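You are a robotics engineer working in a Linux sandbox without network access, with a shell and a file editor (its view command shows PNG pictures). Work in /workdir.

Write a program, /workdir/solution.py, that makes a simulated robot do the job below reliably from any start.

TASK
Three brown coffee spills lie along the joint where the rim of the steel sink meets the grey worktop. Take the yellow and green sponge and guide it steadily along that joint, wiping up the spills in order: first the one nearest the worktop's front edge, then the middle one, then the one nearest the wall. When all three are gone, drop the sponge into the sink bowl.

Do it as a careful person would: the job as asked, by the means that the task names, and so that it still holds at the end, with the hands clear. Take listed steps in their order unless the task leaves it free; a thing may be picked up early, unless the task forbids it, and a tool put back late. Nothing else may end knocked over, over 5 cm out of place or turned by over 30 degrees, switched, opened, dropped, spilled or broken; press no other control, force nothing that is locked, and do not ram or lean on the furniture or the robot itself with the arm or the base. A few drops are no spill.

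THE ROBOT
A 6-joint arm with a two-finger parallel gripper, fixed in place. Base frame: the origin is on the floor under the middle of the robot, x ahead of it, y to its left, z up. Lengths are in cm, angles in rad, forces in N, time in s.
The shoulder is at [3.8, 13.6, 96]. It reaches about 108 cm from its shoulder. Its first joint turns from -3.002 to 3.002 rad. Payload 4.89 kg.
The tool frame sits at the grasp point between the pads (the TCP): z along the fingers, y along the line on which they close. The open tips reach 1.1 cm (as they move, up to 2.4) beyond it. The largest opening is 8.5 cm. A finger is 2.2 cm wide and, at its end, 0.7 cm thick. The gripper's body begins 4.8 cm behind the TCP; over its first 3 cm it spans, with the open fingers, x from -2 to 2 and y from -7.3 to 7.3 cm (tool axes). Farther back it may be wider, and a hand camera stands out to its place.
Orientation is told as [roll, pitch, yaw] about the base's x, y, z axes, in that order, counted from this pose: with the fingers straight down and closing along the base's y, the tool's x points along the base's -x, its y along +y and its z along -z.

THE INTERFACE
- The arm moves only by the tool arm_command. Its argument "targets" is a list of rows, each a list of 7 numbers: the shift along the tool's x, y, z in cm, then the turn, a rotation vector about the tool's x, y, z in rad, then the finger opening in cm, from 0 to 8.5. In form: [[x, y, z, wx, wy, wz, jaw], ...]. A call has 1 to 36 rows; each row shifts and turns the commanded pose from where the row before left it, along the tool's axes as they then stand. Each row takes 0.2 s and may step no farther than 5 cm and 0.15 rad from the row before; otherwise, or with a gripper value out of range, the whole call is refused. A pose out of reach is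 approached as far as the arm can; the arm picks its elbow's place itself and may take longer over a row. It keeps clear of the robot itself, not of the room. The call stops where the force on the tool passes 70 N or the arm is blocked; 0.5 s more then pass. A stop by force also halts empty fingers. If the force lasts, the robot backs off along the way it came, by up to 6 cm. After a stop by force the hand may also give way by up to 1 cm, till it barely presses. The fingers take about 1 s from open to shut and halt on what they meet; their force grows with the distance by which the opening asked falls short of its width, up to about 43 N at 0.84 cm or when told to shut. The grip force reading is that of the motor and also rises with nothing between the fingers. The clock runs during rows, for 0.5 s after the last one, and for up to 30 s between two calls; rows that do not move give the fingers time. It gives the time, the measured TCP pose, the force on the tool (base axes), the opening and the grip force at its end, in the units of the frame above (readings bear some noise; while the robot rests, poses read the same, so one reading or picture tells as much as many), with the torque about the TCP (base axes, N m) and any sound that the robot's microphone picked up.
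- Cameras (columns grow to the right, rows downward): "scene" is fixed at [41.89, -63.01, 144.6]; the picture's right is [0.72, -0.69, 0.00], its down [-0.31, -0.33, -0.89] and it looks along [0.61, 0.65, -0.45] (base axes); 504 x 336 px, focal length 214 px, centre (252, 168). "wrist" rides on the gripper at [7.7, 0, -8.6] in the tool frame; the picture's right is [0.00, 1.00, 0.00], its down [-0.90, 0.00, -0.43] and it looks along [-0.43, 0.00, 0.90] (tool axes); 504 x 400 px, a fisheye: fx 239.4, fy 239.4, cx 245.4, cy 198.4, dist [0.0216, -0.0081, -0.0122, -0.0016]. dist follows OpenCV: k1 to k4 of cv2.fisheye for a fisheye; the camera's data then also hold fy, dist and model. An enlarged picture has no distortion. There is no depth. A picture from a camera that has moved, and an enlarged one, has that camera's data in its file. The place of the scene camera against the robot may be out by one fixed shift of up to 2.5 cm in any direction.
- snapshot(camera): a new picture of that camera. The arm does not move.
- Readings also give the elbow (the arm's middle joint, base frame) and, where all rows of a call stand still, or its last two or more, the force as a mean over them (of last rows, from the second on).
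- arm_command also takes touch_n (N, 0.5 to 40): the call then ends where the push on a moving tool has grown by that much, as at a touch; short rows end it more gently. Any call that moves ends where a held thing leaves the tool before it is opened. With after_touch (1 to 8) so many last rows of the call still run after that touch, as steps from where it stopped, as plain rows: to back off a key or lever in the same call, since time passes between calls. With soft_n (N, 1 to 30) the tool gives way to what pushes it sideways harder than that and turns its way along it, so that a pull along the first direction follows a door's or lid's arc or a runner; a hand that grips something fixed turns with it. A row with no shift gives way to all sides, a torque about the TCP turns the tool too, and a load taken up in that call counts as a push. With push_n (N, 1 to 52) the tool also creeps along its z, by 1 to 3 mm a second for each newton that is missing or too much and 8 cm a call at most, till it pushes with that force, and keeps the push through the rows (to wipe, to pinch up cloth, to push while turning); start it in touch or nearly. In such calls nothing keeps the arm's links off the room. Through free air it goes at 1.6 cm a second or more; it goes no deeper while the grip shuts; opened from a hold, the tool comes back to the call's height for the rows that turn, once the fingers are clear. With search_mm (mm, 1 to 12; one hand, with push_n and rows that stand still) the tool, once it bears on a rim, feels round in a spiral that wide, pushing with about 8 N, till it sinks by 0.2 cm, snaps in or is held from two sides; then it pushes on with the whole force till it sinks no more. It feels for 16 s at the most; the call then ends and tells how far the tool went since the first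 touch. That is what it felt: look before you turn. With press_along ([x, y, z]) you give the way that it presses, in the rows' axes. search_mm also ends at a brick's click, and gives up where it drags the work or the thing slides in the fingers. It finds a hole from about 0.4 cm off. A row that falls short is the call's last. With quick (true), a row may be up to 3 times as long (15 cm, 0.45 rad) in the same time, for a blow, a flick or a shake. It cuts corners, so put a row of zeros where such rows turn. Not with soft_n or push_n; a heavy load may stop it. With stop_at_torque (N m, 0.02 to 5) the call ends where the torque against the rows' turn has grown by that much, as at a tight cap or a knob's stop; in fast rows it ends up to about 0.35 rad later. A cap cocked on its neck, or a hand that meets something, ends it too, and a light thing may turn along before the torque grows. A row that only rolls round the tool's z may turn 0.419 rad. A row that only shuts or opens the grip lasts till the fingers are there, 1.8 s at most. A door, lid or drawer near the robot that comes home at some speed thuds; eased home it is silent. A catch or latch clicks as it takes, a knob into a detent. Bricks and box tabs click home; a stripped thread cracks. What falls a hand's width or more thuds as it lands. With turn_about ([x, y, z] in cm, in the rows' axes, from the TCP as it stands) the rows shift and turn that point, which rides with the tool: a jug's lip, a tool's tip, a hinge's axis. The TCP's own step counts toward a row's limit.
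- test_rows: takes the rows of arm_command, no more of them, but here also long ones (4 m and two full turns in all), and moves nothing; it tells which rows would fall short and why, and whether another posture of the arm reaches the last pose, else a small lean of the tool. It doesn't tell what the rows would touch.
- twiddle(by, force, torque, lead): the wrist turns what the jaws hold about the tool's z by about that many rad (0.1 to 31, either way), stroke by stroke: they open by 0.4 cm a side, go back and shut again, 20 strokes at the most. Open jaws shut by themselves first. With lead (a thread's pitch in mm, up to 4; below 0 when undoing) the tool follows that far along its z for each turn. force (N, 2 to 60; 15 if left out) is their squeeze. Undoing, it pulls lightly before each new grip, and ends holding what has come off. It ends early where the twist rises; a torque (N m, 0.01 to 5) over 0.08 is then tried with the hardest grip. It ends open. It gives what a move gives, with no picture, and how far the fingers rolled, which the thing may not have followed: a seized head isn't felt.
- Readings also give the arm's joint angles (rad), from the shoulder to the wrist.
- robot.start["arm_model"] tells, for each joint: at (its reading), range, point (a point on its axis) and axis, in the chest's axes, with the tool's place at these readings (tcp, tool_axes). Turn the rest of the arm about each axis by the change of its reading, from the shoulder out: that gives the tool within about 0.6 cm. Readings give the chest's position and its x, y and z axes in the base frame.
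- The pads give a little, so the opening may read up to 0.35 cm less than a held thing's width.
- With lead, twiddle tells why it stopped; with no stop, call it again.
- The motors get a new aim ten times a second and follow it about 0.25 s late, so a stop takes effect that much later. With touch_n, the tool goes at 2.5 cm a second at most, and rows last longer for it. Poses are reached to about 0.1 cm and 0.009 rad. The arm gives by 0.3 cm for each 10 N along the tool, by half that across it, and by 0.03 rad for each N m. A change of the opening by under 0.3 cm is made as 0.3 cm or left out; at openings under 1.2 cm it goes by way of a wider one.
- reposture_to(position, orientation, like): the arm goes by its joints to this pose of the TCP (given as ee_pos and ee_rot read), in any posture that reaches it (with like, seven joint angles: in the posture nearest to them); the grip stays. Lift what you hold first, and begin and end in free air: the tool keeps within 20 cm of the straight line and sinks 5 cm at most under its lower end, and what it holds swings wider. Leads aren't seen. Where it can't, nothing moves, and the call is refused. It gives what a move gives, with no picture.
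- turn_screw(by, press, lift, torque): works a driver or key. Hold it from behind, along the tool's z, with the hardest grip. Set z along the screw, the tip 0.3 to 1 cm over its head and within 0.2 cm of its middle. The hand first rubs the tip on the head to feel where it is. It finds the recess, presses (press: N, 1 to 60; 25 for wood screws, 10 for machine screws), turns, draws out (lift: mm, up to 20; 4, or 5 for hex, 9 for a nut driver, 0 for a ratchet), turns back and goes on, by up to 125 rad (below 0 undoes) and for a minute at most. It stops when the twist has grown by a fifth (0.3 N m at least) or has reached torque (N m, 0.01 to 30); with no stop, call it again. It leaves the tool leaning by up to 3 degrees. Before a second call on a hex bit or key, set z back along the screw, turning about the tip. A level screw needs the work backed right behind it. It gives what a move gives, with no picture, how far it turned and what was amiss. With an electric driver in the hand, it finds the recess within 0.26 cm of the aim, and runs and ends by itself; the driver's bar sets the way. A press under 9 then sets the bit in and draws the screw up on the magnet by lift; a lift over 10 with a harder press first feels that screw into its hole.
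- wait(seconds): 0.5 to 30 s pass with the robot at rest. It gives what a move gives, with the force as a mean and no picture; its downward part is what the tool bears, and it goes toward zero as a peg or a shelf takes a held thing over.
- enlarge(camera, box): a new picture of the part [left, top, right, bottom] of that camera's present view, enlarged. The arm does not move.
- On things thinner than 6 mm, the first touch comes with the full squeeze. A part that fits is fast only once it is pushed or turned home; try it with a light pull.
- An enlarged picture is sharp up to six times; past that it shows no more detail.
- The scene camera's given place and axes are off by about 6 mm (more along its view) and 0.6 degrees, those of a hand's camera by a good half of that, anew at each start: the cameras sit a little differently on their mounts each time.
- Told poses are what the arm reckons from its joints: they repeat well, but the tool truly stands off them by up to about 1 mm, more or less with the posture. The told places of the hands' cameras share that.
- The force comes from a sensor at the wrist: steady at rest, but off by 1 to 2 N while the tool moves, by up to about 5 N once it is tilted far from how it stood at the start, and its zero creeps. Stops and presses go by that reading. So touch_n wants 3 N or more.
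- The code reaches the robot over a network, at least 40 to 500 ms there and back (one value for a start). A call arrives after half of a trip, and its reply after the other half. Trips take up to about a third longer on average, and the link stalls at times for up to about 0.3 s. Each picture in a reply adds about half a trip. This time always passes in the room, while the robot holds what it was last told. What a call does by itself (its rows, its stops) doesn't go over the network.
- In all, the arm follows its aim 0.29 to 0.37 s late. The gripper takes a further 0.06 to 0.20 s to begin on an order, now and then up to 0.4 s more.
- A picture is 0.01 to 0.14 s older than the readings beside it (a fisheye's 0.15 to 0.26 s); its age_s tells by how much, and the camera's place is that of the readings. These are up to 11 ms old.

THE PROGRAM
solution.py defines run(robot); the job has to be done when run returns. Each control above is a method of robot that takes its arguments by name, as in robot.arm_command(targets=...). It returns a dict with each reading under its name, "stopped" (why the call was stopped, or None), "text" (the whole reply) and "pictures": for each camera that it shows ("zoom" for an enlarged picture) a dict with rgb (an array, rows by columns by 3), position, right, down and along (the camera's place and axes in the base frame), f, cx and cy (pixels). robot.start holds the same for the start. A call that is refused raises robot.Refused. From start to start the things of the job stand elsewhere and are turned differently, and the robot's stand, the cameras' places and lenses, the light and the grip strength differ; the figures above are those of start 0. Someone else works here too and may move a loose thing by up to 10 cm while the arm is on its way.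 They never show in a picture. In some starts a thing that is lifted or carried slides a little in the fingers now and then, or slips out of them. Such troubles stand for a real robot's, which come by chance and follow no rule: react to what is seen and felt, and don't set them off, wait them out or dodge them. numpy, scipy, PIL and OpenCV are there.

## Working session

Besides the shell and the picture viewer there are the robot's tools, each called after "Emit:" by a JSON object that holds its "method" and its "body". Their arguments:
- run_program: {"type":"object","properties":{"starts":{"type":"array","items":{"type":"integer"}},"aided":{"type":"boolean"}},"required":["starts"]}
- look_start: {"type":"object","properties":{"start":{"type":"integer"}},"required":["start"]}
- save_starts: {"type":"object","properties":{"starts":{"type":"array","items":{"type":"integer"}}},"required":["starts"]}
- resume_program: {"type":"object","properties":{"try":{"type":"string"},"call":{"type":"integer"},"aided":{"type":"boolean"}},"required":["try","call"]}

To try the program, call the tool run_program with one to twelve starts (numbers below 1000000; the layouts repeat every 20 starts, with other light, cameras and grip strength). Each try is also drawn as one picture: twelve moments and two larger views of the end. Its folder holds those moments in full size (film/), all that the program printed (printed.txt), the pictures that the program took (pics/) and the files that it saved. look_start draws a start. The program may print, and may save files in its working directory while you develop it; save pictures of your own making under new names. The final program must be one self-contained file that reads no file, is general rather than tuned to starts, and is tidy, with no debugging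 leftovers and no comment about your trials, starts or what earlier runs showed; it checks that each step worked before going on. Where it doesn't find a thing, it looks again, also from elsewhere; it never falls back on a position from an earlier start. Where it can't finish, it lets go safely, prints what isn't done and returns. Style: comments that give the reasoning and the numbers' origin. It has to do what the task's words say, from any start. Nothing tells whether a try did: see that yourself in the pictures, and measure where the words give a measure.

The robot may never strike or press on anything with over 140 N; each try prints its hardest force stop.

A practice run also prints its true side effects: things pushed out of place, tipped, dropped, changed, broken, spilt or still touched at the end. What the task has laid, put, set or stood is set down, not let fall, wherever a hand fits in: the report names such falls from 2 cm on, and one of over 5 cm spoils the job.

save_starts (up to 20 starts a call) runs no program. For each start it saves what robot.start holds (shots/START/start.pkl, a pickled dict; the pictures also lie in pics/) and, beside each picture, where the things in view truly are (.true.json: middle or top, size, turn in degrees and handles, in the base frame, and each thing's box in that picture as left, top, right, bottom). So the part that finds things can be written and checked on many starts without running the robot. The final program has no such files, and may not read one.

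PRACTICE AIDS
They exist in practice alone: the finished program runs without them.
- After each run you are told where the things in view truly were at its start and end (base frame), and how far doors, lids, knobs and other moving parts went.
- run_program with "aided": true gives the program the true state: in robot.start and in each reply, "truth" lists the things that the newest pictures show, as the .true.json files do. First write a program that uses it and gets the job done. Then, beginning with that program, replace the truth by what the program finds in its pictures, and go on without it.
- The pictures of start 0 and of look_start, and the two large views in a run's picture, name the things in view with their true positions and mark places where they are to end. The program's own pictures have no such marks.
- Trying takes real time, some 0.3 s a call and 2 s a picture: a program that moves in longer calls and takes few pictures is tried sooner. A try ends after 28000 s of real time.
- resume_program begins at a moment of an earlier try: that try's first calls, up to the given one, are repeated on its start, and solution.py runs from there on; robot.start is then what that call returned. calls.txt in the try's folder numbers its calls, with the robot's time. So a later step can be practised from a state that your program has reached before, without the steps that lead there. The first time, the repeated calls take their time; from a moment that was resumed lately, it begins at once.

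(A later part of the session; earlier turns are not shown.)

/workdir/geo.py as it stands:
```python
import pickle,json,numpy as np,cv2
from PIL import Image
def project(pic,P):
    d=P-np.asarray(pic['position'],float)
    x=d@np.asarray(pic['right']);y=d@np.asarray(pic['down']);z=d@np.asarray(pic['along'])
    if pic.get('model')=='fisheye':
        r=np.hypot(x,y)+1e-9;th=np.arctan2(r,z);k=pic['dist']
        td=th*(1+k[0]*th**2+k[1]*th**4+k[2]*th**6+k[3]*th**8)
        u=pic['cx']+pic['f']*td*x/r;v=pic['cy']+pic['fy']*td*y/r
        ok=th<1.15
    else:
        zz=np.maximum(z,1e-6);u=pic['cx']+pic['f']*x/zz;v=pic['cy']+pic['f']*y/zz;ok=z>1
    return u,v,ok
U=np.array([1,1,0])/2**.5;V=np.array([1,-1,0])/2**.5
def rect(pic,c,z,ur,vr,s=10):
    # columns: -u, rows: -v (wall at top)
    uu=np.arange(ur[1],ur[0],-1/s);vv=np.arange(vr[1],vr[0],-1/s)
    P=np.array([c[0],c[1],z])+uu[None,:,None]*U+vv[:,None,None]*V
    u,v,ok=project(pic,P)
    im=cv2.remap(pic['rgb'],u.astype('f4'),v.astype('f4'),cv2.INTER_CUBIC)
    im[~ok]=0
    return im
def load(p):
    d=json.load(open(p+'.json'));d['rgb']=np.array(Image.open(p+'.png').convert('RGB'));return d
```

View /workdir/pics/r2.png

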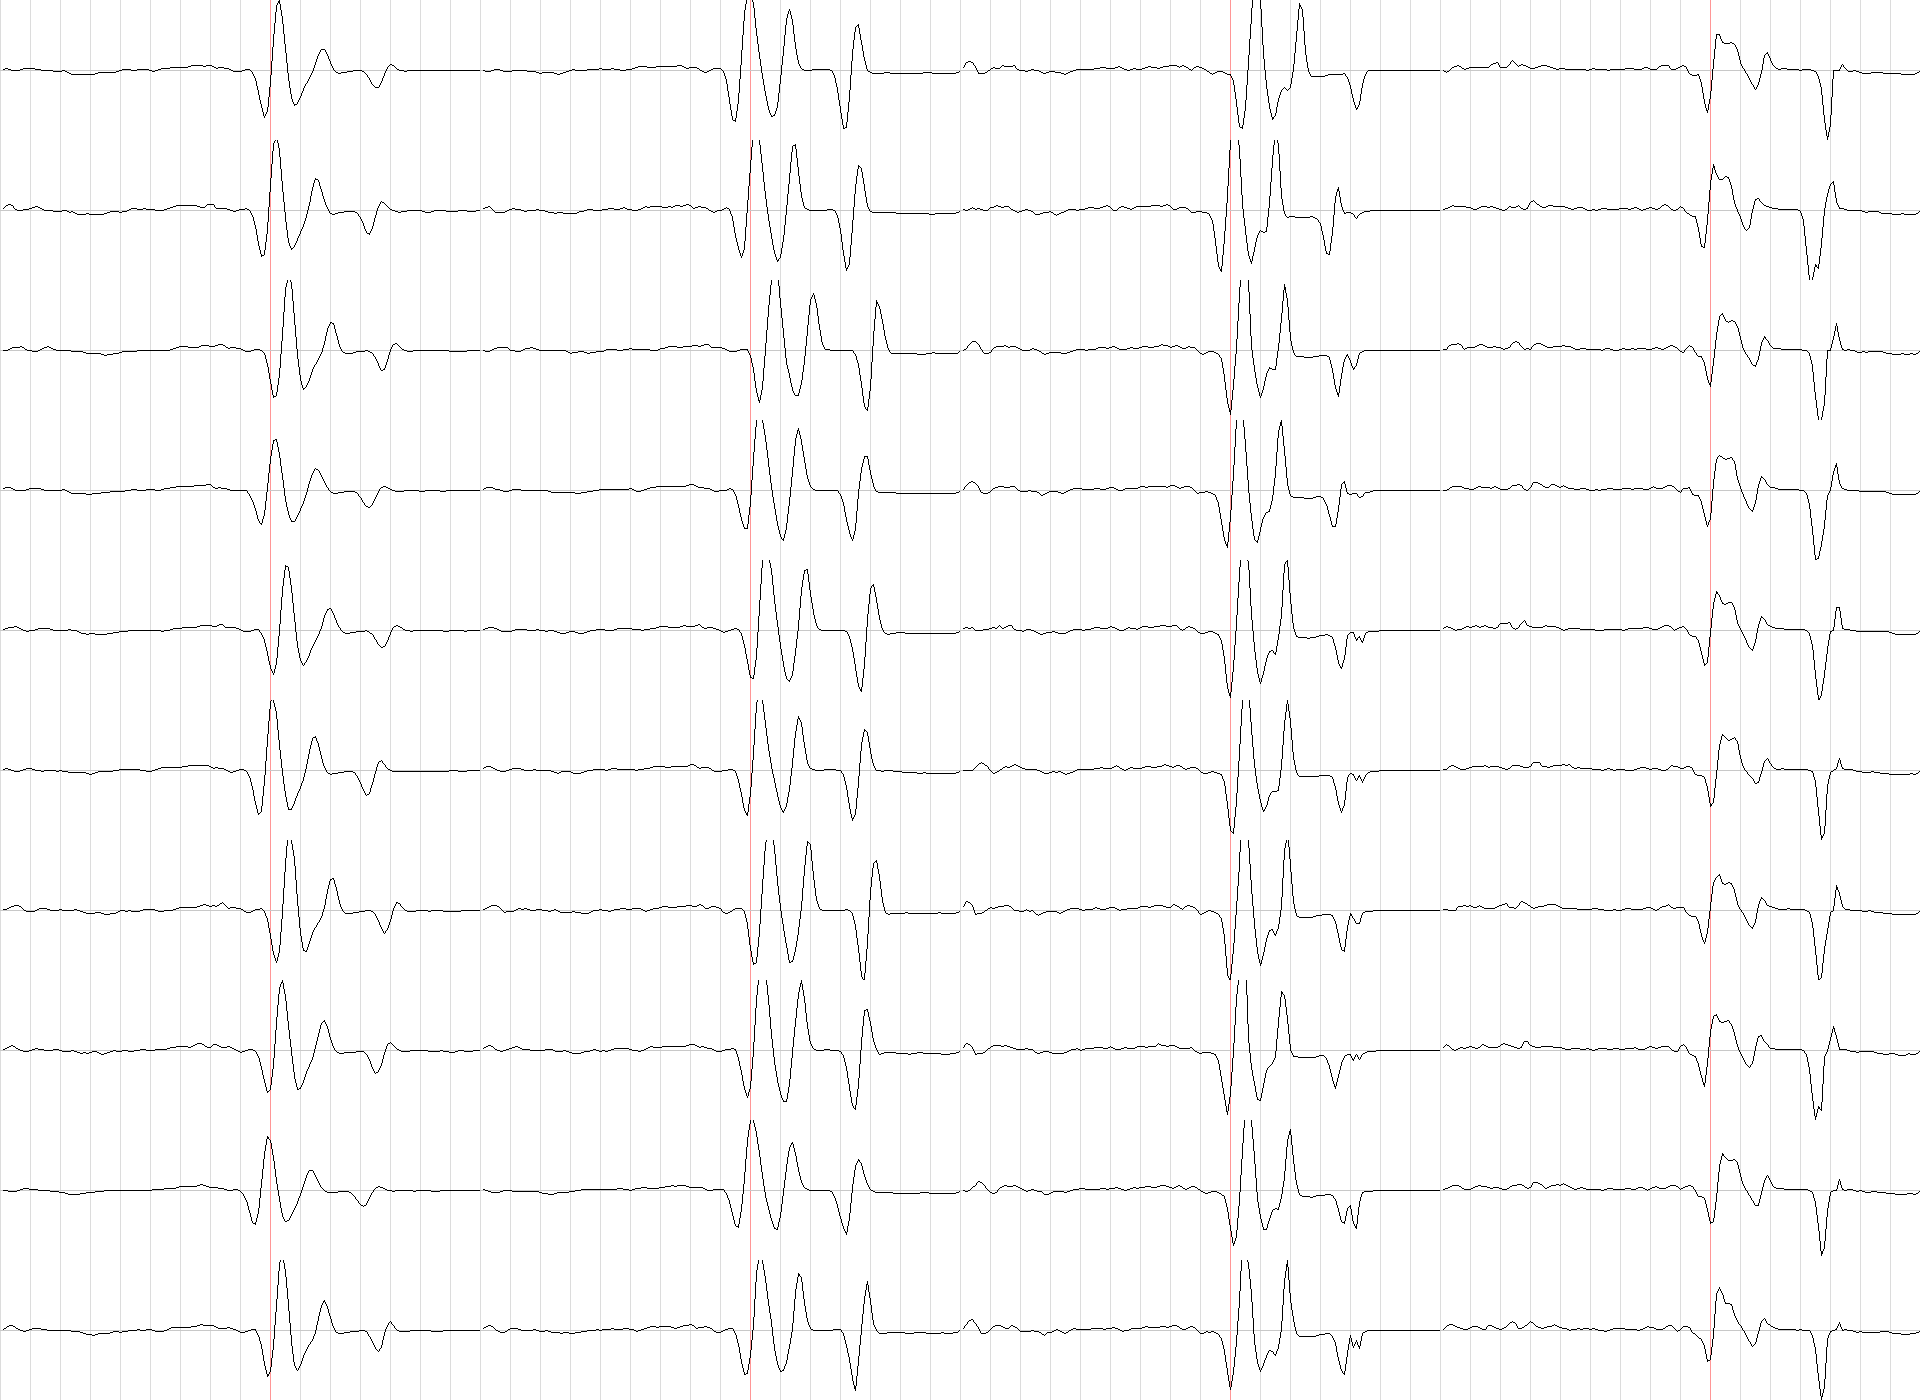

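View /workdir/pics/a.png

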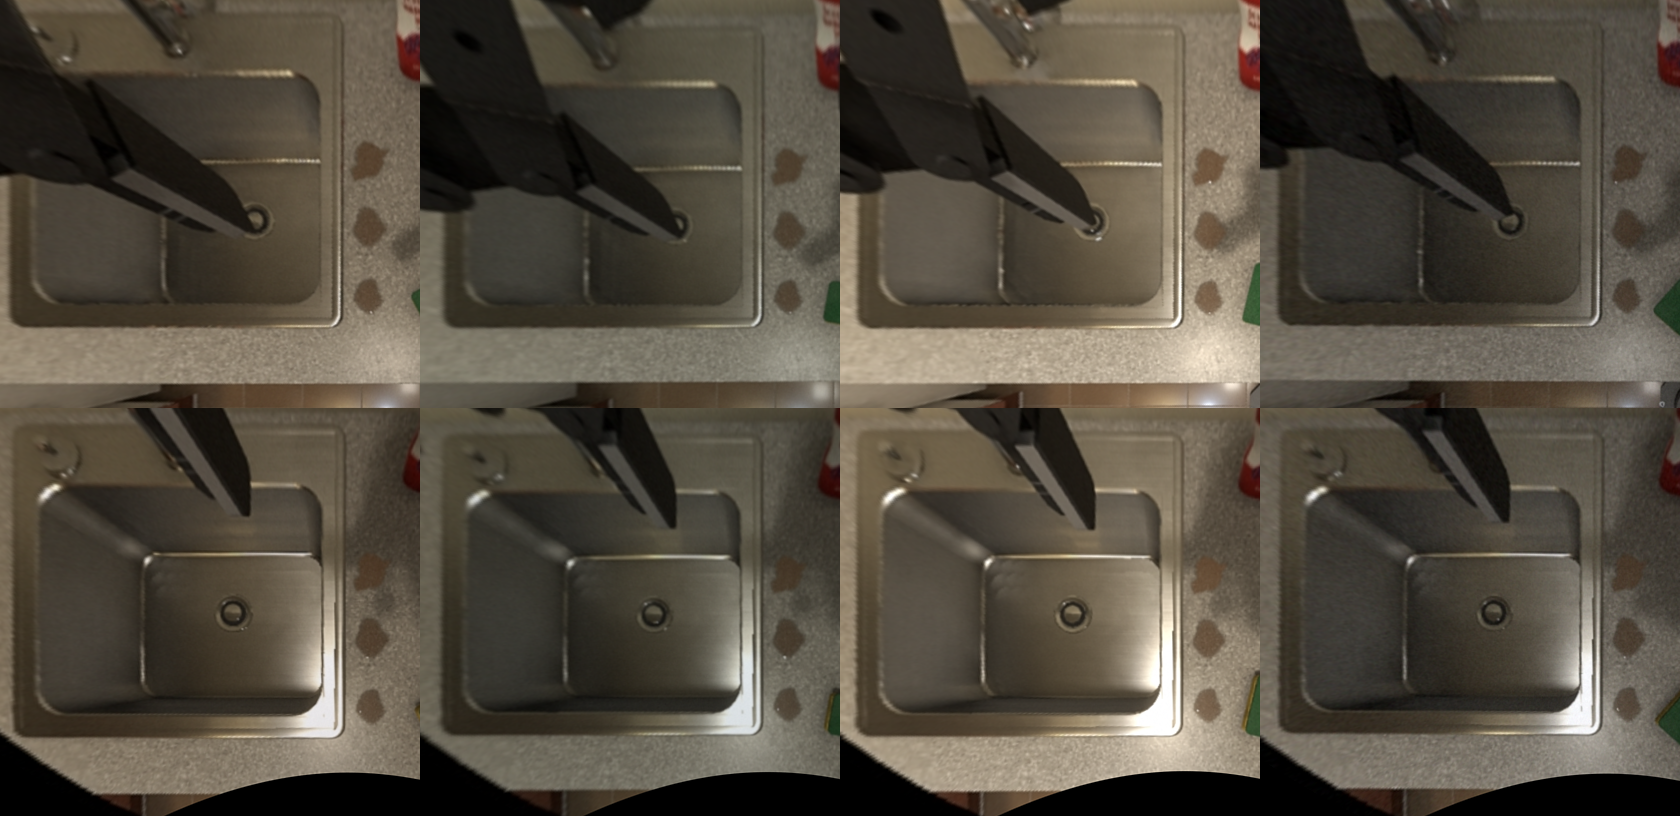

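```bash
cd /workdir; cat > main.py <<'E'
"""Wipe three coffee spills along the sink's rim, front to back, then drop the sponge in the bowl.

The fingers always point straight down. Pictures are redrawn as maps of a level plane, so all
finding is done in centimetres. The sponge is held across its width and led crosswise, with one
end running along the joint: that sweeps its whole length, which is wider than any spill, and
the drag of wiping bears on a pad's face instead of pulling the sponge out between the pads.
"""
from collections import namedtuple
from itertools import combinations

import cv2
import numpy as np
from scipy import ndimage
from scipy.spatial.transform import Rotation

X, Y, UP = np.eye(3)

# The sponge, cm.
LENGTH, WIDTH, THICKNESS = 9.6, 6.6, 3.2

# The hand, cm, from the robot's data.
OPEN = 8.5
TIP = 1.1               # the open tips reach this far beyond the TCP, and 1 cm more at HOLD
CAMERA_OUT = 7.7        # the wrist camera stands out this far along the tool's x
HOLD = WIDTH - 1.8      # the foam pushes back with about 4.5 N, yet its underside stays flat
HOLD_FORCE = 2.0        # N; empty fingers read about 0 at HOLD

# Heights of the TCP over the worktop, cm.
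USUAL_LEVEL = 90.0      # a kitchen worktop's standard height; only aims the first look
SURVEY = 29.0           # clears a washing-up bottle (23 cm)
HOVER = 12.0            # the whole sponge shows between the open fingers
CARRY = 10.0            # the held sponge clears the rim and a lying brush; all spills show
GRASP = 3.3             # the pads take the sponge's upper 2 cm; pressed, the tips keep 1 cm clear
RELEASE = -10.0         # well down in the bowl, so that the sponge can't bounce out

# Steps per row of 0.2 s, cm.
TRAVEL, CARRYING, WIPING = 4.0, 2.5, 0.6
LOWERING, FEELING = 0.5, 0.15       # a stop comes 0.3 s late: FEELING overshoots by 0.2 cm

TOUCH = 4.0             # N, over the sensor's 1 to 2 N of error in motion
PUSH = 6.0              # N, lays the sponge flat on the worktop without sliding it up the pads

SPILLS = 3
SPILL_AREA = (4.0, 50.0)            # cm2: puddles of 2.5 to 8 cm across
SPECK_AREA = 0.3                    # cm2: the least that counts as a remainder
BROWN = 0.04                        # see brownness(): coffee has 0.07 to 0.13, shadows 0.02

Sponge = namedtuple("Sponge", "centre axis length width")
Spill = namedtuple("Spill", "centre radius")


class Failed(Exception):
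    """A step can't be done."""


class Slipped(Exception):
    """The sponge has left the fingers, or sits too badly in them to go on."""


def flat(vector):
    """The unit vector of a vector's level part."""
    return np.append(vector[:2], 0.0) / np.hypot(*vector[:2])


def turned(vector, angle):
    return Rotation.from_rotvec(angle * UP).apply(vector)


def at_height(point, z):
    return np.append(point[:2], z)


def wrapped(angle):
    return (angle + np.pi) % (2 * np.pi) - np.pi


# ---------------------------------------------------------------- seeing

def project(picture, points):
    """The column and row at which points show in a picture, and whether they do."""
    ray = points - np.asarray(picture["position"])
    x, y, z = (ray @ np.asarray(picture[axis]) for axis in ("right", "down", "along"))
    off_axis = np.hypot(x, y) + 1e-9
    angle = np.arctan2(off_axis, z)
    if picture.get("model") == "fisheye":
        bent = angle * np.polyval([*picture["dist"][::-1], 1.0], angle ** 2)
        scale, seen = bent / off_axis, angle < 1.02     # the lens's circle ends at 1.05 rad
    else:
        scale, seen = 1.0 / np.maximum(z, 1.0), z > 1.0
    col = picture["cx"] + picture["f"] * scale * x
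    row = picture["cy"] + picture.get("fy", picture["f"]) * scale * y
    rows, cols = picture["rgb"].shape[:2]
    return col, row, seen & (col >= 0) & (col <= cols - 1) & (row >= 0) & (row <= rows - 1)


class Map:
    """A picture redrawn on the level plane through origin: columns go by a, rows by b."""

    def __init__(self, picture, origin, axes, a_range, b_range, cell):
        self.cell = cell
        self.a, self.b = np.arange(*a_range, cell), np.arange(*b_range, cell)
        self.points = origin + self.a[None, :, None] * axes[0] + self.b[:, None, None] * axes[1]
        col, row, self.seen = project(picture, self.points)
        self.rgb = cv2.remap(np.asarray(picture["rgb"], np.float32), col.astype(np.float32),
                             row.astype(np.float32), cv2.INTER_LINEAR,
                             borderMode=cv2.BORDER_REPLICATE)

    @classmethod
    def around(cls, picture, centre, radius, cell):
        return cls(picture, centre, (X, Y), (-radius, radius), (-radius, radius), cell)

    def smooth(self, values, cm):
        return cv2.GaussianBlur(values, (0, 0), cm / self.cell)

    def grown(self, mask, cm):
        return cv2.distanceTransform((~mask).astype(np.uint8), cv2.DIST_L2, 3) * self.cell <= cm

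    def area(self, mask):
        return mask.sum() * self.cell ** 2

    def blobs(self, mask, least, most):
        """The mask's connected parts with an area between least and most."""
        labels, _ = ndimage.label(mask)
        areas = np.bincount(labels.ravel()) * self.cell ** 2
        return [labels == i for i in range(1, len(areas)) if least <= areas[i] <= most]

    def shade(self):
        """Log brightness: its differences don't depend on the exposure."""
        return np.log(self.rgb.mean(axis=2) + 8.0)

    def sponge_colours(self):
        """Masks of green and of yellow. The 10 keeps the grain of dark pixels from counting."""
        r, g, b = np.moveaxis(self.smooth(self.rgb, self.cell), 2, 0)
        green = (g - (r + b) / 2 > 0.22 * (g + 10)) & (g > 1.1 * r)
        yellow = (np.minimum(r, g) - b > 0.48 * (g + 10)) & (g > 0.65 * r) & ~green
        return green & self.seen, yellow & self.seen

    def brownness(self):
        """How much browner each cell is than the worktop round it; 0 where that can't be told.

        Colour ratios taken against the surroundings lose the camera's cast. Coffee raises
        red/green as much as green/blue, while shadows and the steel's warm reflections raise
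        mainly green/blue, so a share of the latter is taken off.
        """
        r, g, b = np.moveaxis(np.log(self.smooth(self.rgb, 0.25) + 6.0), 2, 0)
        tint = (r - g) - 0.35 * (g - b)
        if not self.seen.any():
            return np.zeros_like(tint)
        tint -= np.median(tint[self.seen])
        shade = self.smooth(self.shade(), 0.2)
        hand = shade < np.median(shade[self.seen]) - 1.0    # darker than any shadow
        green, yellow = self.sponge_colours()
        red = tint > 0.3                                    # the bottle, the cupboards
        hidden = self.grown(~self.seen | hand | green | yellow | red, 0.5)
        tint[hidden] = 0.0
        # A median over 13 cm, twice a spill's width, leaves the spills out.
        levels = np.clip(128 + 400 * tint, 0, 255).astype(np.uint8)
        around = (cv2.medianBlur(levels, int(13 / self.cell) | 1) - 127.5) / 400
        return np.where(hidden | (around > BROWN), 0.0, tint - around)   # the floor is all brown


def find_sponge(picture, centre, radius, cell):
    """The sponge's upper face, taken to be at centre's height and within radius, or None."""
    view = Map.around(picture, centre, radius, cell)
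    green, yellow = view.sponge_colours()
    both = ndimage.binary_closing(green | yellow, iterations=2)
    # It looks smaller when half hidden or down in the bowl, larger when its sides show.
    blobs = view.blobs(both, 0.15 * LENGTH * WIDTH, 3.0 * LENGTH * WIDTH)
    if not blobs:
        return None
    blob = min(blobs, key=lambda m: (view.area(m & green) < 3.0,
                                     abs(view.area(m) - LENGTH * WIDTH)))
    face = ndimage.binary_opening(max(blob & green, blob & yellow, key=np.sum), iterations=2)
    if not face.any():
        return None
    middle, sides, degrees = cv2.minAreaRect(view.points[face][:, :2].astype(np.float32))
    axis = turned(X if sides[0] > sides[1] else Y, np.radians(degrees))
    return Sponge(np.append(middle, centre[2]), axis, max(sides), min(sides))


def find_level(pictures, centre):
    """The worktop's height round centre: that at which its grain agrees in two pictures."""
    def agreement(z):
        views = [Map.around(picture, at_height(centre, z), 16.0, 0.2) for picture in pictures]
        seen = views[0].seen & views[1].seen
        # Clipping keeps a few strong edges at other heights from outvoting the speckle.
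        first, second = (np.clip(v.smooth(v.shade(), 0.15) - v.smooth(v.shade(), 0.6),
                                 -0.05, 0.05)[seen] for v in views)
        return first @ second / (np.linalg.norm(first) * np.linalg.norm(second) + 1e-9)

    rough = max(USUAL_LEVEL + np.arange(-12.0, 12.1, 0.5), key=agreement)
    level = max(rough + np.arange(-0.4, 0.45, 0.1), key=agreement)
    return level if agreement(level) > 0.2 else None


def find_spills(picture, centre, radius):
    """The best straight row of two or three brown puddles, ordered away from the robot."""
    view = Map.around(picture, centre, radius, 0.2)
    brown = view.brownness()
    puddles = []
    for blob in view.blobs(ndimage.binary_opening(brown > BROWN), *SPILL_AREA):
        points = view.points[blob]
        middle = points.mean(axis=0)
        reach = np.linalg.norm(points - middle, axis=1).max()
        if view.area(blob) > 0.25 * np.pi * reach ** 2:     # not a streak of reflection
            puddles.append((Spill(middle, reach), view.area(blob) * brown[blob].mean()))
    puddles = sorted(puddles, key=lambda puddle: -puddle[1])[:8]
    for count in (SPILLS, SPILLS - 1):
        for group in combinations((spill for spill, _ in puddles), count):
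            centres = np.array([spill.centre for spill in group])
            spread = centres - centres.mean(axis=0)
            along, across = np.linalg.svd(spread[:, :2])[2]
            if np.abs(spread[:, :2] @ across).max() < 1.5 and np.ptp(spread[:, :2] @ along) < 40:
                # The robot stands before the worktop, so away from it is toward the wall.
                along = along * np.sign(along @ centres[0, :2])
                return sorted(group, key=lambda spill: spill.centre[:2] @ along)
    return []


class Joint:
    """The line where rim and worktop meet. a runs toward the sink, b toward the wall."""

    def __init__(self, origin, inward, along):
        self.origin, self.inward, self.along = origin, inward, along

    def point(self, a, b, height=0.0):
        return self.origin + a * self.inward + b * self.along + height * UP

    def a(self, point):
        return (point - self.origin) @ self.inward

    def b(self, point):
        return (point - self.origin) @ self.along


def find_joint(picture, spills):
    """The joint beside a row of spills, with its origin at the sink's front corner, or None."""
    middle = (spills[0].centre + spills[-1].centre) / 2
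    row = spills[-1].centre - spills[0].centre
    half = np.linalg.norm(row) / 2 + 3.0

    def slopes(along, inward, a_range, b_range):
        """How the shade changes toward the sink, per cm, evened out along the joint."""
        view = Map(picture, middle, (inward, along), a_range, b_range, 0.1)
        slope = ndimage.gaussian_filter(view.shade(), (4.0, 1.2), order=(0, 1)) / view.cell
        return view, slope * view.seen

    # The rim gives several long edges on one side of the spills. They stand out most in the
    # median along the row when that is taken in their own direction.
    trials = []
    for angle in np.radians(np.arange(-8.0, 8.1, 0.5)):
        along = turned(flat(row), angle)
        for inward in (np.cross(UP, along), np.cross(along, UP)):
            view, slope = slopes(along, inward, (2.0, 11.0), (-half, half))
            trials.append((np.median(slope, axis=0), along, inward))
    profile, along, inward = max(trials, key=lambda trial: np.sum(trial[0] ** 2))
    # The first of them is the dark line at the rim's foot (slope -1; the speckle gives 0.2).
    dark = np.flatnonzero(profile < -0.45)
    if not len(dark):
        return None
    offset = view.a[dark[0] + np.argmin(profile[dark[0]:dark[0] + 5])]

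    # The sink's corner is where those edges fade out toward the front.
    view, slope = slopes(along, inward, (offset - 0.3, offset + 1.2), (-35.0, half))
    strength = np.abs(slope).mean(axis=1)
    surplus = strength - 0.4 * np.median(strength[view.b > -half])
    corner = view.b[::-1][np.argmax(np.cumsum(surplus[::-1]))]
    return Joint(middle + offset * inward + corner * along, inward, along)


def remainder(picture, spill, joint):
    """The middle of what is left of a spill, or None where its place looks clean."""
    view = Map.around(picture, spill.centre, 12.0, 0.15)
    place = np.linalg.norm(view.points - spill.centre, axis=2) < spill.radius + 0.7
    place &= joint.a(view.points) < -0.6        # the steel mirrors brown things
    specks = view.blobs(place & (view.brownness() > BROWN), SPECK_AREA, np.inf)
    return view.points[np.any(specks, axis=0)].mean(axis=0) if specks else None


# ---------------------------------------------------------------- moving

class Hand:
    """Straight moves of the downward hand. Its facing is the tool's x, the camera's side."""

    DOWN = np.diag([-1.0, 1.0, -1.0])       # the tool's axes at roll = pitch = yaw = 0

    def __init__(self, robot):
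        self.robot, self.reading, self.opening = robot, robot.start, OPEN

    @property
    def position(self):
        return np.array(self.reading["ee_pos"], float)

    @property
    def axes(self):
        return Rotation.from_euler("xyz", self.reading["ee_rot"]).as_matrix() @ self.DOWN

    @property
    def facing(self):
        return flat(self.axes[:, 0])

    def holds(self):
        return self.opening < OPEN and self.reading["gripper_force"] > HOLD_FORCE

    def look(self, camera="wrist"):
        return self.robot.snapshot(camera=camera)["pictures"][camera]

    def send(self, rows, **options):
        """Runs rows of (shift, turn). Tells whether they all ran."""
        held = self.holds()
        for first in range(0, len(rows), 36):
            targets = [[*map(float, row), self.opening] for row in rows[first:first + 36]]
            self.reading = self.robot.arm_command(targets=targets, **options)
            if held and not self.holds():
                raise Slipped()
            if self.reading["stopped"]:
                return False
        return True

    def rows_to(self, goal, facing, step):
        def yaw(direction, position):
            # Counted from the arm's own bearing, so that the wrist turns the way it has room.
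            bearing = np.arctan2(position[1], position[0])
            return bearing + wrapped(np.arctan2(-direction[1], -direction[0]) - bearing)

        def upright(angle):
            return Rotation.from_rotvec(angle * UP) * Rotation.from_matrix(self.DOWN)

        shift, first, last = goal - self.position, yaw(self.facing, self.position), yaw(facing, goal)
        lean = (upright(first).inv() * Rotation.from_matrix(self.axes)).as_rotvec()
        turn = abs(last - first) + np.linalg.norm(lean)
        count = int(max(np.linalg.norm(shift) / step, turn / 0.13)) + 1     # a row may turn 0.15
        poses = [upright(first + (last - first) * t) * Rotation.from_rotvec(lean * (1 - t))
                 for t in np.linspace(0.0, 1.0, count + 1)]
        return [[*before.inv().apply(shift / count), *(before.inv() * after).as_rotvec()]
                for before, after in zip(poses, poses[1:])]

    def move(self, goal, facing=None):
        """Through free air. A move that falls short is taken up once more."""
        facing = self.facing if facing is None else facing
        for _ in range(2):
            self.send(self.rows_to(goal, facing, CARRYING if self.holds() else TRAVEL))
            if np.linalg.norm(goal - self.position) < 1.0:
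                return
        raise Failed("the arm can't get to %s" % np.round(goal))

    def rise(self, z):
        if self.position[2] < z - 0.5:
            self.move(at_height(self.position, z))

    def lower(self, goal, step):
        """Down to goal, or till something is touched. Tells whether it was."""
        return not self.send(self.rows_to(goal, self.facing, step), touch_n=TOUCH)

    def grip(self, opening):
        self.opening = opening
        self.reading = self.robot.arm_command(targets=[[0.0] * 6 + [opening]] * 4)

    def press(self):
        """Two seconds build up nearly all of the push."""
        return self.send([[0.0] * 6] * 10, push_n=PUSH)

    def stroke(self, goal):
        """Slides to above goal at an even 3 cm/s, keeping the push."""
        shift = self.axes.T @ at_height(goal - self.position, 0.0)
        count = int(np.linalg.norm(shift) / WIPING) + 1
        return self.send([[*shift[:2] / count, 0.0, 0.0, 0.0, 0.0]] * count, push_n=PUSH)


# ---------------------------------------------------------------- the job

class Job:
    def __init__(self, robot):
        self.hand = Hand(robot)
        self.level = USUAL_LEVEL    # the worktop's height as the wrist camera sees it
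        self.joint = None
        self.spills = []
        self.sponge = None          # the sponge as last seen lying
        self.grasp_z = None         # the TCP's height when it was taken
        self.wiped = False
        self.dropped = False

    def over(self, point, height):
        return at_height(point, self.level + height)

    def look_down_on(self, point, facing):
        """A picture from SURVEY height. The camera leans, so its middle is 9 cm past the TCP."""
        self.hand.rise(self.level + SURVEY)
        self.hand.move(self.over(point + 3.0 * facing, SURVEY), facing)
        return self.hand.look()

    # -- finding things

    def search_sponge(self, pictures):
        """Looks through the pictures, then from above all over the space before the robot."""
        def views():
            yield from pictures
            self.hand.rise(self.level + SURVEY)
            yield self.hand.look()
            yield self.hand.look("scene")
            for bearing in (0.0, -0.45, -0.9, 0.45):
                outward = turned(X, bearing)
                yield self.look_down_on(55.0 * outward, -outward)

        for picture in views():
            # The square in which the downward hand can reach the worktop.
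            self.sponge = find_sponge(picture, self.over(45.0 * X, THICKNESS), 55.0, 0.25)
            if self.sponge is not None:
                return
        raise Failed("the sponge is nowhere to be seen")

    def survey(self):
        """Measures the worktop's height, and finds the spills and the joint, from above."""
        centre = self.sponge.centre
        outward = flat(centre)
        left = np.cross(UP, outward)
        for ahead, aside in ((8, 0), (16, 10), (16, -10), (0, 20), (0, -20)):
            place = centre + ahead * outward + aside * left
            # 10 cm between two views moves the grain by 1.6 px for each cm of height.
            pair = [self.look_down_on(place + side * left, -outward) for side in (-5.0, 5.0)]
            level = find_level(pair, centre)
            if level is None:
                continue
            self.level = level
            spills = max((find_spills(p, self.over(place, 0.0), 40.0) for p in pair), key=len)
            if not spills:
                continue
            # From over the row, and facing the front, the fingers hide nothing that matters.
            middle = (spills[0].centre + spills[-1].centre) / 2
            picture = self.look_down_on(middle + 3.0 * flat(spills[-1].centre - middle),
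                                        flat(spills[0].centre - middle))
            self.spills = max(find_spills(picture, middle, 26.0), spills, key=len)
            self.joint = find_joint(picture, self.spills)
            if self.joint is not None:
                self.sponge = find_sponge(picture, self.over(centre, THICKNESS), 20.0,
                                          0.2) or self.sponge
                return
        raise Failed("the spills and the sink's rim were not found")

    def sponge_in_view(self, radius):
        centre = self.over(self.hand.position, THICKNESS)
        return find_sponge(self.hand.look(), centre, radius, 0.1)

    def held_reach(self, picture):
        """How far the held sponge's end stands out on the camera's side of the TCP."""
        hand = self.hand
        top = hand.position + (THICKNESS - GRASP) * UP
        sponge = find_sponge(picture, top, 10.0, 0.1)
        if sponge is None:
            raise Slipped()
        # The camera looks nearly straight down on that end, so its height hardly matters.
        reach = (sponge.centre - top) @ hand.facing + sponge.length / 2
        askew = abs(np.cross(sponge.axis, hand.facing)[2])
        print('   held', round(reach, 2), round(askew, 2), round(sponge.length, 1), round(sponge.width, 1))  # DEV
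        if abs(reach - LENGTH / 2) > 1.3 or askew > 0.25:
            raise Slipped()
        return reach

    # -- taking the sponge

    def hover_over_sponge(self):
        """Brings the open hand over the sponge, and follows it till it is seen to lie there."""
        hand = self.hand
        # Of the two ways round, this keeps the camera off the things at the back.
        clear_side = 0.5 * self.joint.inward - self.joint.along
        for _ in range(5):
            axis = self.sponge.axis
            facing = axis if axis @ (clear_side + 0.1 * hand.facing) > 0 else -axis
            hand.rise(self.level + HOVER)
            hand.move(self.over(self.sponge.centre, HOVER), facing)
            seen = self.sponge_in_view(22.0)
            print('   hover', seen)  # DEV
            if seen is None:
                self.search_sponge([])
                continue
            self.sponge = seen
            if (np.hypot(*(seen.centre - hand.position)[:2]) < 0.8
                    and abs(np.cross(seen.axis, hand.facing)[2]) < 0.07):
                return
        raise Failed("the hand can't be lined up with the sponge")

    def pick_up(self):
        hand = self.hand
        for _ in range(6):
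            hand.grip(OPEN)
            self.hover_over_sponge()
            centre = self.sponge.centre
            hand.lower(self.over(centre, GRASP), LOWERING)
            if hand.position[2] > self.level + GRASP + 0.5:     # a finger has landed on it
                continue
            # The camera's height may be out by a good 0.5 cm, so the tips feel for the worktop.
            touched = hand.lower(self.over(centre, TIP - 1.5), FEELING)
            felt = hand.position[2] - TIP
            print('   felt', felt, self.level)  # DEV
            self.grasp_z = (felt if touched and felt < self.level + 1.3 else self.level) + GRASP
            hand.move(at_height(centre, self.grasp_z))
            # Someone may have moved the sponge meanwhile.
            seen = self.sponge_in_view(12.0)
            print('   between', seen)  # DEV
            if seen is None or np.hypot(*(seen.centre - centre)[:2]) > 1.2:
                continue
            hand.grip(HOLD)
            if hand.holds():
                return
        raise Failed("the sponge can't be picked up")

    def set_down(self):
        """Lets go of the sponge on what is under it, if it is still held, and lifts the hand."""
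        hand = self.hand
        try:
            if hand.holds():
                hand.lower(at_height(hand.position, min(self.grasp_z, hand.position[2])), LOWERING)
        except Slipped:
            pass
        hand.grip(OPEN)
        hand.rise(self.level + HOVER)

    def with_sponge(self, step):
        """Repeats step till it tells that it is done, taking the sponge anew after each slip."""
        for _ in range(8):
            try:
                if not self.hand.holds():
                    self.pick_up()
                if step():
                    return
            except Slipped:
                print("The sponge slipped.")
                self.set_down()
                self.sponge = self.sponge_in_view(22.0) or self.sponge
                if self.wiped and self.lies_in_bowl():
                    return
        raise Failed("it still isn't done after several goes")

    # -- wiping

    def look_along_joint(self, shift=0.0):
        """A picture of all the spills, with the camera over their row and the sponge behind it."""
        middle = (self.spills[0].centre + self.spills[-1].centre) / 2
        place = middle - CAMERA_OUT * self.joint.inward + shift * self.joint.along
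        self.hand.rise(self.level + CARRY)
        self.hand.move(self.over(place, CARRY), self.joint.inward)
        return self.hand.look()

    def measure_spills(self):
        """Measures spills and joint from near by, now that the sponge can't be hiding any."""
        for shift in (0.0, -6.0, 4.0):
            picture = self.look_along_joint(shift)
            spills = find_spills(picture, self.over(picture["position"], 0.0), 22.0)
            joint = find_joint(picture, spills) if len(spills) == SPILLS else None
            if joint is not None and joint.inward @ self.joint.inward > 0.99:
                self.spills, self.joint = spills, joint
                print('   spills', [(round(joint.a(s.centre), 1), round(joint.b(s.centre), 1), round(s.radius, 1)) for s in spills], joint.origin, joint.along)  # DEV
                return True
        if len(self.spills) < SPILLS:
            raise Failed("only %d spills can be seen" % len(self.spills))
        return True

    def wipe(self):
        """One pass from front to back over what is left. Tells whether nothing was left."""
        hand, joint = self.hand, self.joint
        picture = self.look_along_joint()
        left = [(spill, remainder(picture, spill, joint)) for spill in self.spills]
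        left = [(spill, rest) for spill, rest in left if rest is not None]
        print('   left', [(round(joint.a(r), 1), round(joint.b(r), 1)) for s, r in left])  # DEV
        if not left:
            return True
        reach = self.held_reach(picture)

        def track(rest, b):
            """The sponge's end keeps to the joint, unless the coffee lies far off it."""
            return joint.point(min(-reach, joint.a(rest) + 2.0), b)

        def before(spill):
            return joint.b(spill.centre) - spill.radius - WIDTH / 2

        def past(spill):
            # 1.5 cm more bring the spill's place out from behind the sponge, for the camera.
            # After the last the hand lifts to look, so it stops short of things at the wall.
            extra = -1.0 if spill is self.spills[-1] else 1.5
            return joint.b(spill.centre) + spill.radius + WIDTH / 2 + extra

        start = track(left[0][1], before(left[0][0]))
        hand.move(self.over(start, CARRY), joint.inward)
        hand.lower(at_height(start, self.grasp_z - 0.5), LOWERING)
        hand.press()
        print('   pressed', hand.position[2] - self.grasp_z, hand.reading['ft_force'])  # DEV
        if hand.position[2] > self.grasp_z + 0.5:       # it has slid down the pads
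            raise Slipped()
        reach = self.held_reach(hand.look())

        for spill, rest in left:
            for _ in range(4):
                if not hand.stroke(track(rest, past(spill))):
                    return False
                if spill is self.spills[-1]:
                    break
                # To keep the order, each spill has to be gone before the next is finished.
                picture = hand.look()
                reach = self.held_reach(picture)
                rest = remainder(picture, spill, joint)
                print('   rest', rest, hand.position[2] - self.grasp_z, hand.reading['ft_force'])  # DEV
                if rest is None:
                    break
                hand.stroke(track(rest, before(spill)))
            else:
                return False
        return False

    # -- the bowl

    def over_bowl(self, height):
        # 4 cm of rim and 12 cm for the open hand, from the near and from the front edge. This
        # corner of the bowl is the easiest to reach and the farthest from the tap.
        return self.joint.point(16.0, 16.0, height)

    def lies_in_bowl(self):
        """Seen from over the bowl, it shows inside the rim and too small to be at its height."""
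        self.hand.rise(self.level + HOVER)
        self.hand.move(self.over_bowl(HOVER), self.joint.inward)
        seen = self.sponge_in_view(30.0)
        print('   bowl', seen)  # DEV
        if seen is None:
            return False
        self.sponge = seen
        return (min(self.joint.a(seen.centre), self.joint.b(seen.centre)) > 6.0
                and seen.length < 0.85 * LENGTH)

    def drop(self):
        hand = self.hand
        hand.rise(self.level + CARRY)
        hand.move(self.over_bowl(CARRY), self.joint.inward)
        hand.lower(self.over_bowl(RELEASE), LOWERING)
        if hand.position[2] > self.level:
            hand.rise(self.level + CARRY)
            raise Failed("the way into the bowl is blocked")
        hand.grip(OPEN)
        return self.lies_in_bowl()

    def do(self, pictures):
        self.search_sponge(pictures)
        self.survey()
        self.with_sponge(self.measure_spills)
        self.with_sponge(self.wipe)
        self.wiped = True
        self.with_sponge(self.drop)
        self.dropped = True
        # Out of the tap's way, toward the sink's front corner.
        self.hand.move(self.joint.point(0.0, 5.0, SURVEY))


def run(robot):
    job = Job(robot)
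    try:
        job.do(robot.start["pictures"].values())
    except (Failed, robot.Refused) as trouble:
        print("Stopping:", trouble)
        try:
            job.set_down()
        except (Failed, robot.Refused) as trouble:
            print("The hand is not clear:", trouble)
    if job.dropped:
        print("Done: the three spills are wiped up and the sponge lies in the bowl.")
    elif job.wiped:
        print("Not done: the spills are wiped up, but the sponge is not in the bowl.")
    else:
        print("Not done: spills are left, and the sponge has not been dropped in the bowl.")
E
cat > t1.py <<'E'
import main as m,glob,re,json,pickle,time,numpy as np
from geo import load,U,V
np.set_printoptions(precision=2,suppress=True,legacy='1.25')
for s in range(20):
    d=pickle.load(open(f'shots/{s}/start.pkl','rb'))
    t=json.load(open(f'shots/{s}/pics/000_scene.true.json'))['things'][0]['centre']
    o=[]
    for k,p in d['pictures'].items():
        sp=m.find_sponge(p,np.array([45,0,93.2]),55,.25)
        o.append((k,None if sp is None else (sp.centre[:2]-t[:2]).round(1).tolist()))
    print(s,o)
for s in range(20,30):
    L=open(f'runs/004_start{s}/log.txt').read().split('\n')
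    c,sc=[np.array(eval(x)) for x in re.findall(r'\[.*?\]',L[0])]
    uv=lambda p:np.array([(p-c)@U,(p-c)@V]).round(1).tolist()
    P=[load(x[:-4]) for x in sorted(glob.glob(f'runs/004_start{s}/pics/*wrist.png'))]
    t0=time.time();lv=m.find_level(P[1:3],sc);print(s,'level',lv,round(time.time()-t0,2))
    for i in (1,3,7):
        ce=m.at_height(P[i]['position'],lv)
        sp=m.find_spills(P[i],ce,40 if i<4 else 22)
        j=m.find_joint(P[i],sp) if sp else None
        print('   ',i,[(uv(x.centre),round(x.radius,1)) for x in sp],j and (uv(j.origin),round(np.degrees(j.along@U),1),round(j.inward@U)))
    print('    rem',[[m.remainder(P[i],x,j) is not None for x in sp] for i in (7,9,10,12)],'false',len(m.find_spills(P[12],ce,22)))
    for i in (4,5,7,9):
        x=m.find_sponge(P[i],m.at_height(P[i]['position'],lv+3.2+(6.6 if i==7 else 0)),22,.1)
        print('    sp',i,(x.centre-sc)[:2] if i<6 else '',round(x.length,1),round(x.width,1),end='')
    print()
E
python t1.py
```

```text
0 [('scene', [-0.5, 0.8]), ('wrist', [0.7, -0.1])]
1 [('scene', [1.8, -0.1]), ('wrist', [-0.0, -0.1])]
2 [('scene', [0.3, -0.9]), ('wrist', [-0.1, -0.8])]
3 [('scene', [-1.5, 1.5]), ('wrist', [-0.0, -0.4])]
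4 [('scene', [1.0, -0.3]), ('wrist', [-0.5, 0.3])]
5 [('scene', [1.5, 0.9]), ('wrist', [0.1, 0.0])]
6 [('scene', [2.5, -2.0]), ('wrist', [0.9, 0.3])]
7 [('scene', [0.8, -1.5]), ('wrist', [-0.8, 2.7])]
8 [('scene', [0.7, -1.2]), ('wrist', [-0.0, -0.3])]
9 [('scene', [1.0, -2.1]), ('wrist', [-0.3, -0.5])]
10 [('scene', [0.1, -0.2]), ('wrist', [-2.1, 3.3])]
11 [('scene', [-0.2, -3.1]), ('wrist', [-0.1, -0.2])]
12 [('scene', [-0.8, 1.2]), ('wrist', [-0.2, -1.0])]
13 [('scene', [-1.2, -1.7]), ('wrist', [0.4, -0.3])]
14 [('scene', [0.9, -0.7]), ('wrist', [0.1, -0.4])]
15 [('scene', [-1.2, -0.8]), ('wrist', [0.8, -0.9])]
16 [('scene', [-0.4, -1.7]), ('wrist', [-0.2, -0.9])]
17 [('scene', [-0.9, -1.4]), ('wrist', [0.2, -0.1])]
18 [('scene', [0.3, 2.1]), ('wrist', [0.6, 0.3])]
19 [('scene', [-0.2, 1.6]), ('wrist', [0.5, 0.6])]
20 level 91.1 0.22
    1 [([-31.3, -17.3], 2.6), ([-31.5, -6.0], 3.0), ([-31.3, 5.1], 3.7)] ([-27.2, -21.8], -0.1, 1)
    3 [([-31.7, -17.7], 2.5), ([-31.7, -6.3], 3.0), ([-31.7, 4.7], 3.8)] ([-27.6, -21.9], 0.4, 1)
    7 [([-31.1, -18.4], 2.8), ([-31.1, -6.6], 3.1), ([-30.9, 4.5], 3.8)] ([-26.7, -22.9], -0.1, 1)
    rem [[True, True, True], [False, True, True], [False, False, True], [False, False, False]] false 0
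    sp 4 [-0.47 -0.08] 9.8 6.6    sp 5 [-0.49 -0.4 ] 10.4 7.0    sp 7  9.7 6.2    sp 9  10.3 6.9
21 level 89.8 0.22
    1 [([-30.9, -17.2], 2.6), ([-31.2, -6.0], 2.8), ([-31.1, 5.0], 3.5)] ([-26.9, -21.8], -0.4, 1)
    3 [([-31.4, -17.3], 2.6), ([-31.4, -6.1], 2.9), ([-31.4, 4.9], 3.7)] ([-27.3, -21.7], 0.1, 1)
    7 [([-32.5, -34.1], 2.9), ([-31.5, -6.5], 3.0), ([-31.3, 4.6], 3.8)] ([-27.2, -22.8], 0.2, 1)
    rem [[True, True, True], [True, True, True], [False, False, True], [True, False, False]] false 0
    sp 4 [ 0.18 -0.55] 9.7 6.6    sp 5 [ 0.53 -0.75] 10.1 6.9    sp 7  9.7 6.2    sp 9  10.2 6.6
22 level 89.9 0.22
    1 [([-30.6, -17.5], 2.6), ([-30.8, -6.2], 3.2), ([-30.7, 4.8], 3.7)] ([-26.5, -22.0], -0.4, 1)
    3 [([-30.8, -17.6], 2.5), ([-30.9, -6.3], 3.1), ([-30.9, 4.8], 3.7)] ([-26.6, -22.0], -0.1, 1)
    7 [([-32.5, -33.7], 3.3), ([-31.2, -5.9], 3.2), ([-31.1, 5.3], 3.9)] ([-26.7, -22.3], -0.4, 1)
    rem [[True, True, True], [True, True, True], [False, False, True], [True, False, False]] false 0
    sp 4 [0.21 0.2 ] 9.7 6.6    sp 5 [0.62 0.26] 10.1 6.9    sp 7  9.7 6.2    sp 9  10.2 6.7
23 level 90.3 0.22
    1 [([-31.1, -17.3], 2.4), ([-31.3, -6.1], 2.9), ([-31.2, 4.7], 3.5)] ([-27.1, -21.8], -0.0, 1)
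    3 [([-31.3, -17.5], 2.4), ([-31.3, -6.2], 3.0), ([-31.2, 4.7], 3.7)] ([-27.2, -21.8], 0.1, 1)
    7 [([-31.4, -17.8], 4.1), ([-31.3, -6.4], 3.1), ([-31.1, 4.5], 3.7)] ([-27.1, -22.2], 0.3, 1)
    rem [[True, True, True], [False, True, True], [False, False, True], [False, False, False]] false 0
    sp 4 [-0.28  0.09] 9.5 6.5    sp 5 [-0.41  0.08] 9.7 6.6    sp 7  9.3 5.9    sp 9  9.8 6.4
24 level 91.3 0.22
    1 [([-31.0, -17.4], 2.5), ([-31.1, -6.4], 2.9), ([-31.0, 4.4], 3.5)] ([-27.1, -21.9], -0.1, 1)
    3 [([-31.0, -17.4], 2.5), ([-31.1, -6.3], 3.0), ([-31.0, 4.5], 3.6)] ([-27.0, -21.6], 0.1, 1)
    7 [([-33.4, -32.7], 3.5), ([-31.3, -6.1], 2.9), ([-31.1, 4.5], 3.6)] ([-27.1, -21.7], 0.1, 1)
    rem [[True, True, True], [True, True, True], [False, False, True], [True, False, False]] false 0
    sp 4 [ 0.01 -0.15] 9.2 6.3    sp 5 [ 0.11 -0.06] 9.2 6.2    sp 7  8.8 5.7    sp 9  9.3 6.1
25 level 91.2 0.22
    1 [([-31.5, -6.6], 2.9), ([-31.4, 4.1], 3.5), ([-38.2, 26.5], 3.0)] None
    3 [([-31.2, -17.5], 2.5), ([-31.2, -6.6], 3.0), ([-31.2, 4.2], 3.6)] ([-27.2, -21.7], -0.1, 1)
    7 [([-33.2, -32.5], 4.0), ([-31.1, -6.3], 2.9), ([-31.0, 4.2], 3.5)] ([-27.0, -21.5], 0.1, 1)
    rem [[True, True, True], [False, True, True], [False, False, True], [True, False, False]] false 0
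    sp 4 [-0.38  0.15] 9.1 6.2    sp 5 [-0.44  0.31] 8.9 6.0    sp 7  8.6 5.5    sp 9  8.9 5.9
26 level 90.8 0.22
    1 [([-30.7, -17.5], 2.5), ([-30.9, -6.3], 3.0), ([-30.8, 4.6], 3.6)] ([-26.7, -22.0], -0.3, 1)
    3 [([-31.0, -17.5], 2.5), ([-31.1, -6.3], 3.0), ([-31.0, 4.6], 3.7)] ([-26.9, -22.0], -0.0, 1)
    7 [([-31.5, -17.6], 4.2), ([-31.3, -6.0], 3.0), ([-31.1, 5.0], 3.8)] ([-27.1, -21.9], 0.3, 1)
    rem [[True, True, True], [False, True, True], [False, False, True], [False, False, False]] false 0
    sp 4 [ 0.04 -0.12] 9.6 6.5    sp 5 [ 0.01 -0.34] 9.9 6.7    sp 7  9.3 6.0    sp 9  9.8 6.6
27 level 90.6 0.22
    1 [([-31.1, 5.0], 3.6), ([-39.0, 27.9], 3.1), ([-42.6, 29.9], 1.6)] None
    3 [([-31.2, -17.4], 2.4), ([-31.3, -6.2], 3.2), ([-31.3, 4.8], 3.8)] ([-27.0, -21.7], -0.2, 1)
    7 [([-33.0, -33.5], 3.0), ([-31.3, -6.2], 3.1), ([-31.3, 4.7], 3.7)] ([-27.0, -22.3], -0.4, 1)
    rem [[True, True, True], [False, True, True], [False, False, True], [True, False, False]] false 0
    sp 4 [-0.   -0.28] 9.6 6.4    sp 5 [ 0.09 -0.42] 9.9 6.6    sp 7  9.5 6.1    sp 9  10.0 6.4
28 level 91.2 0.22
    1 [([-31.7, -6.5], 3.9), ([-31.6, 4.1], 3.4), ([-38.0, 26.0], 2.7)] None
    3 [([-31.6, -17.9], 3.9), ([-31.6, -6.6], 3.7), ([-31.5, 4.1], 3.7)] ([-27.5, -21.9], 0.3, 1)
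    7 [([-31.2, -17.6], 4.1), ([-31.1, -6.5], 3.0), ([-30.9, 4.0], 3.5)] ([-26.9, -21.9], -0.2, 1)
    rem [[True, True, True], [False, True, True], [False, False, True], [False, False, False]] false 0
    sp 4 [-0.48  0.01] 9.1 6.2    sp 5 [-0.52  0.15] 9.0 6.1    sp 7  8.7 5.5    sp 9  8.9 6.0
29 level 91.2 0.22
    1 [([-31.3, -6.4], 3.0), ([-31.0, 4.4], 3.5), ([-37.3, 26.7], 2.7)] None
    3 [([-31.4, -17.3], 2.4), ([-31.3, -6.3], 3.1), ([-31.2, 4.6], 3.7)] ([-27.3, -21.6], 1.0, 1)
    7 [([-31.4, -17.5], 4.2), ([-31.2, -6.3], 3.0), ([-31.0, 4.3], 3.6)] ([-27.2, -21.8], 0.7, 1)
    rem [[True, True, True], [False, True, True], [False, False, True], [False, False, False]] false 0
    sp 4 [0.11 0.08] 9.3 6.3    sp 5 [0.22 0.11] 9.2 6.2    sp 7  9.0 5.7    sp 9  9.3 6.2
```

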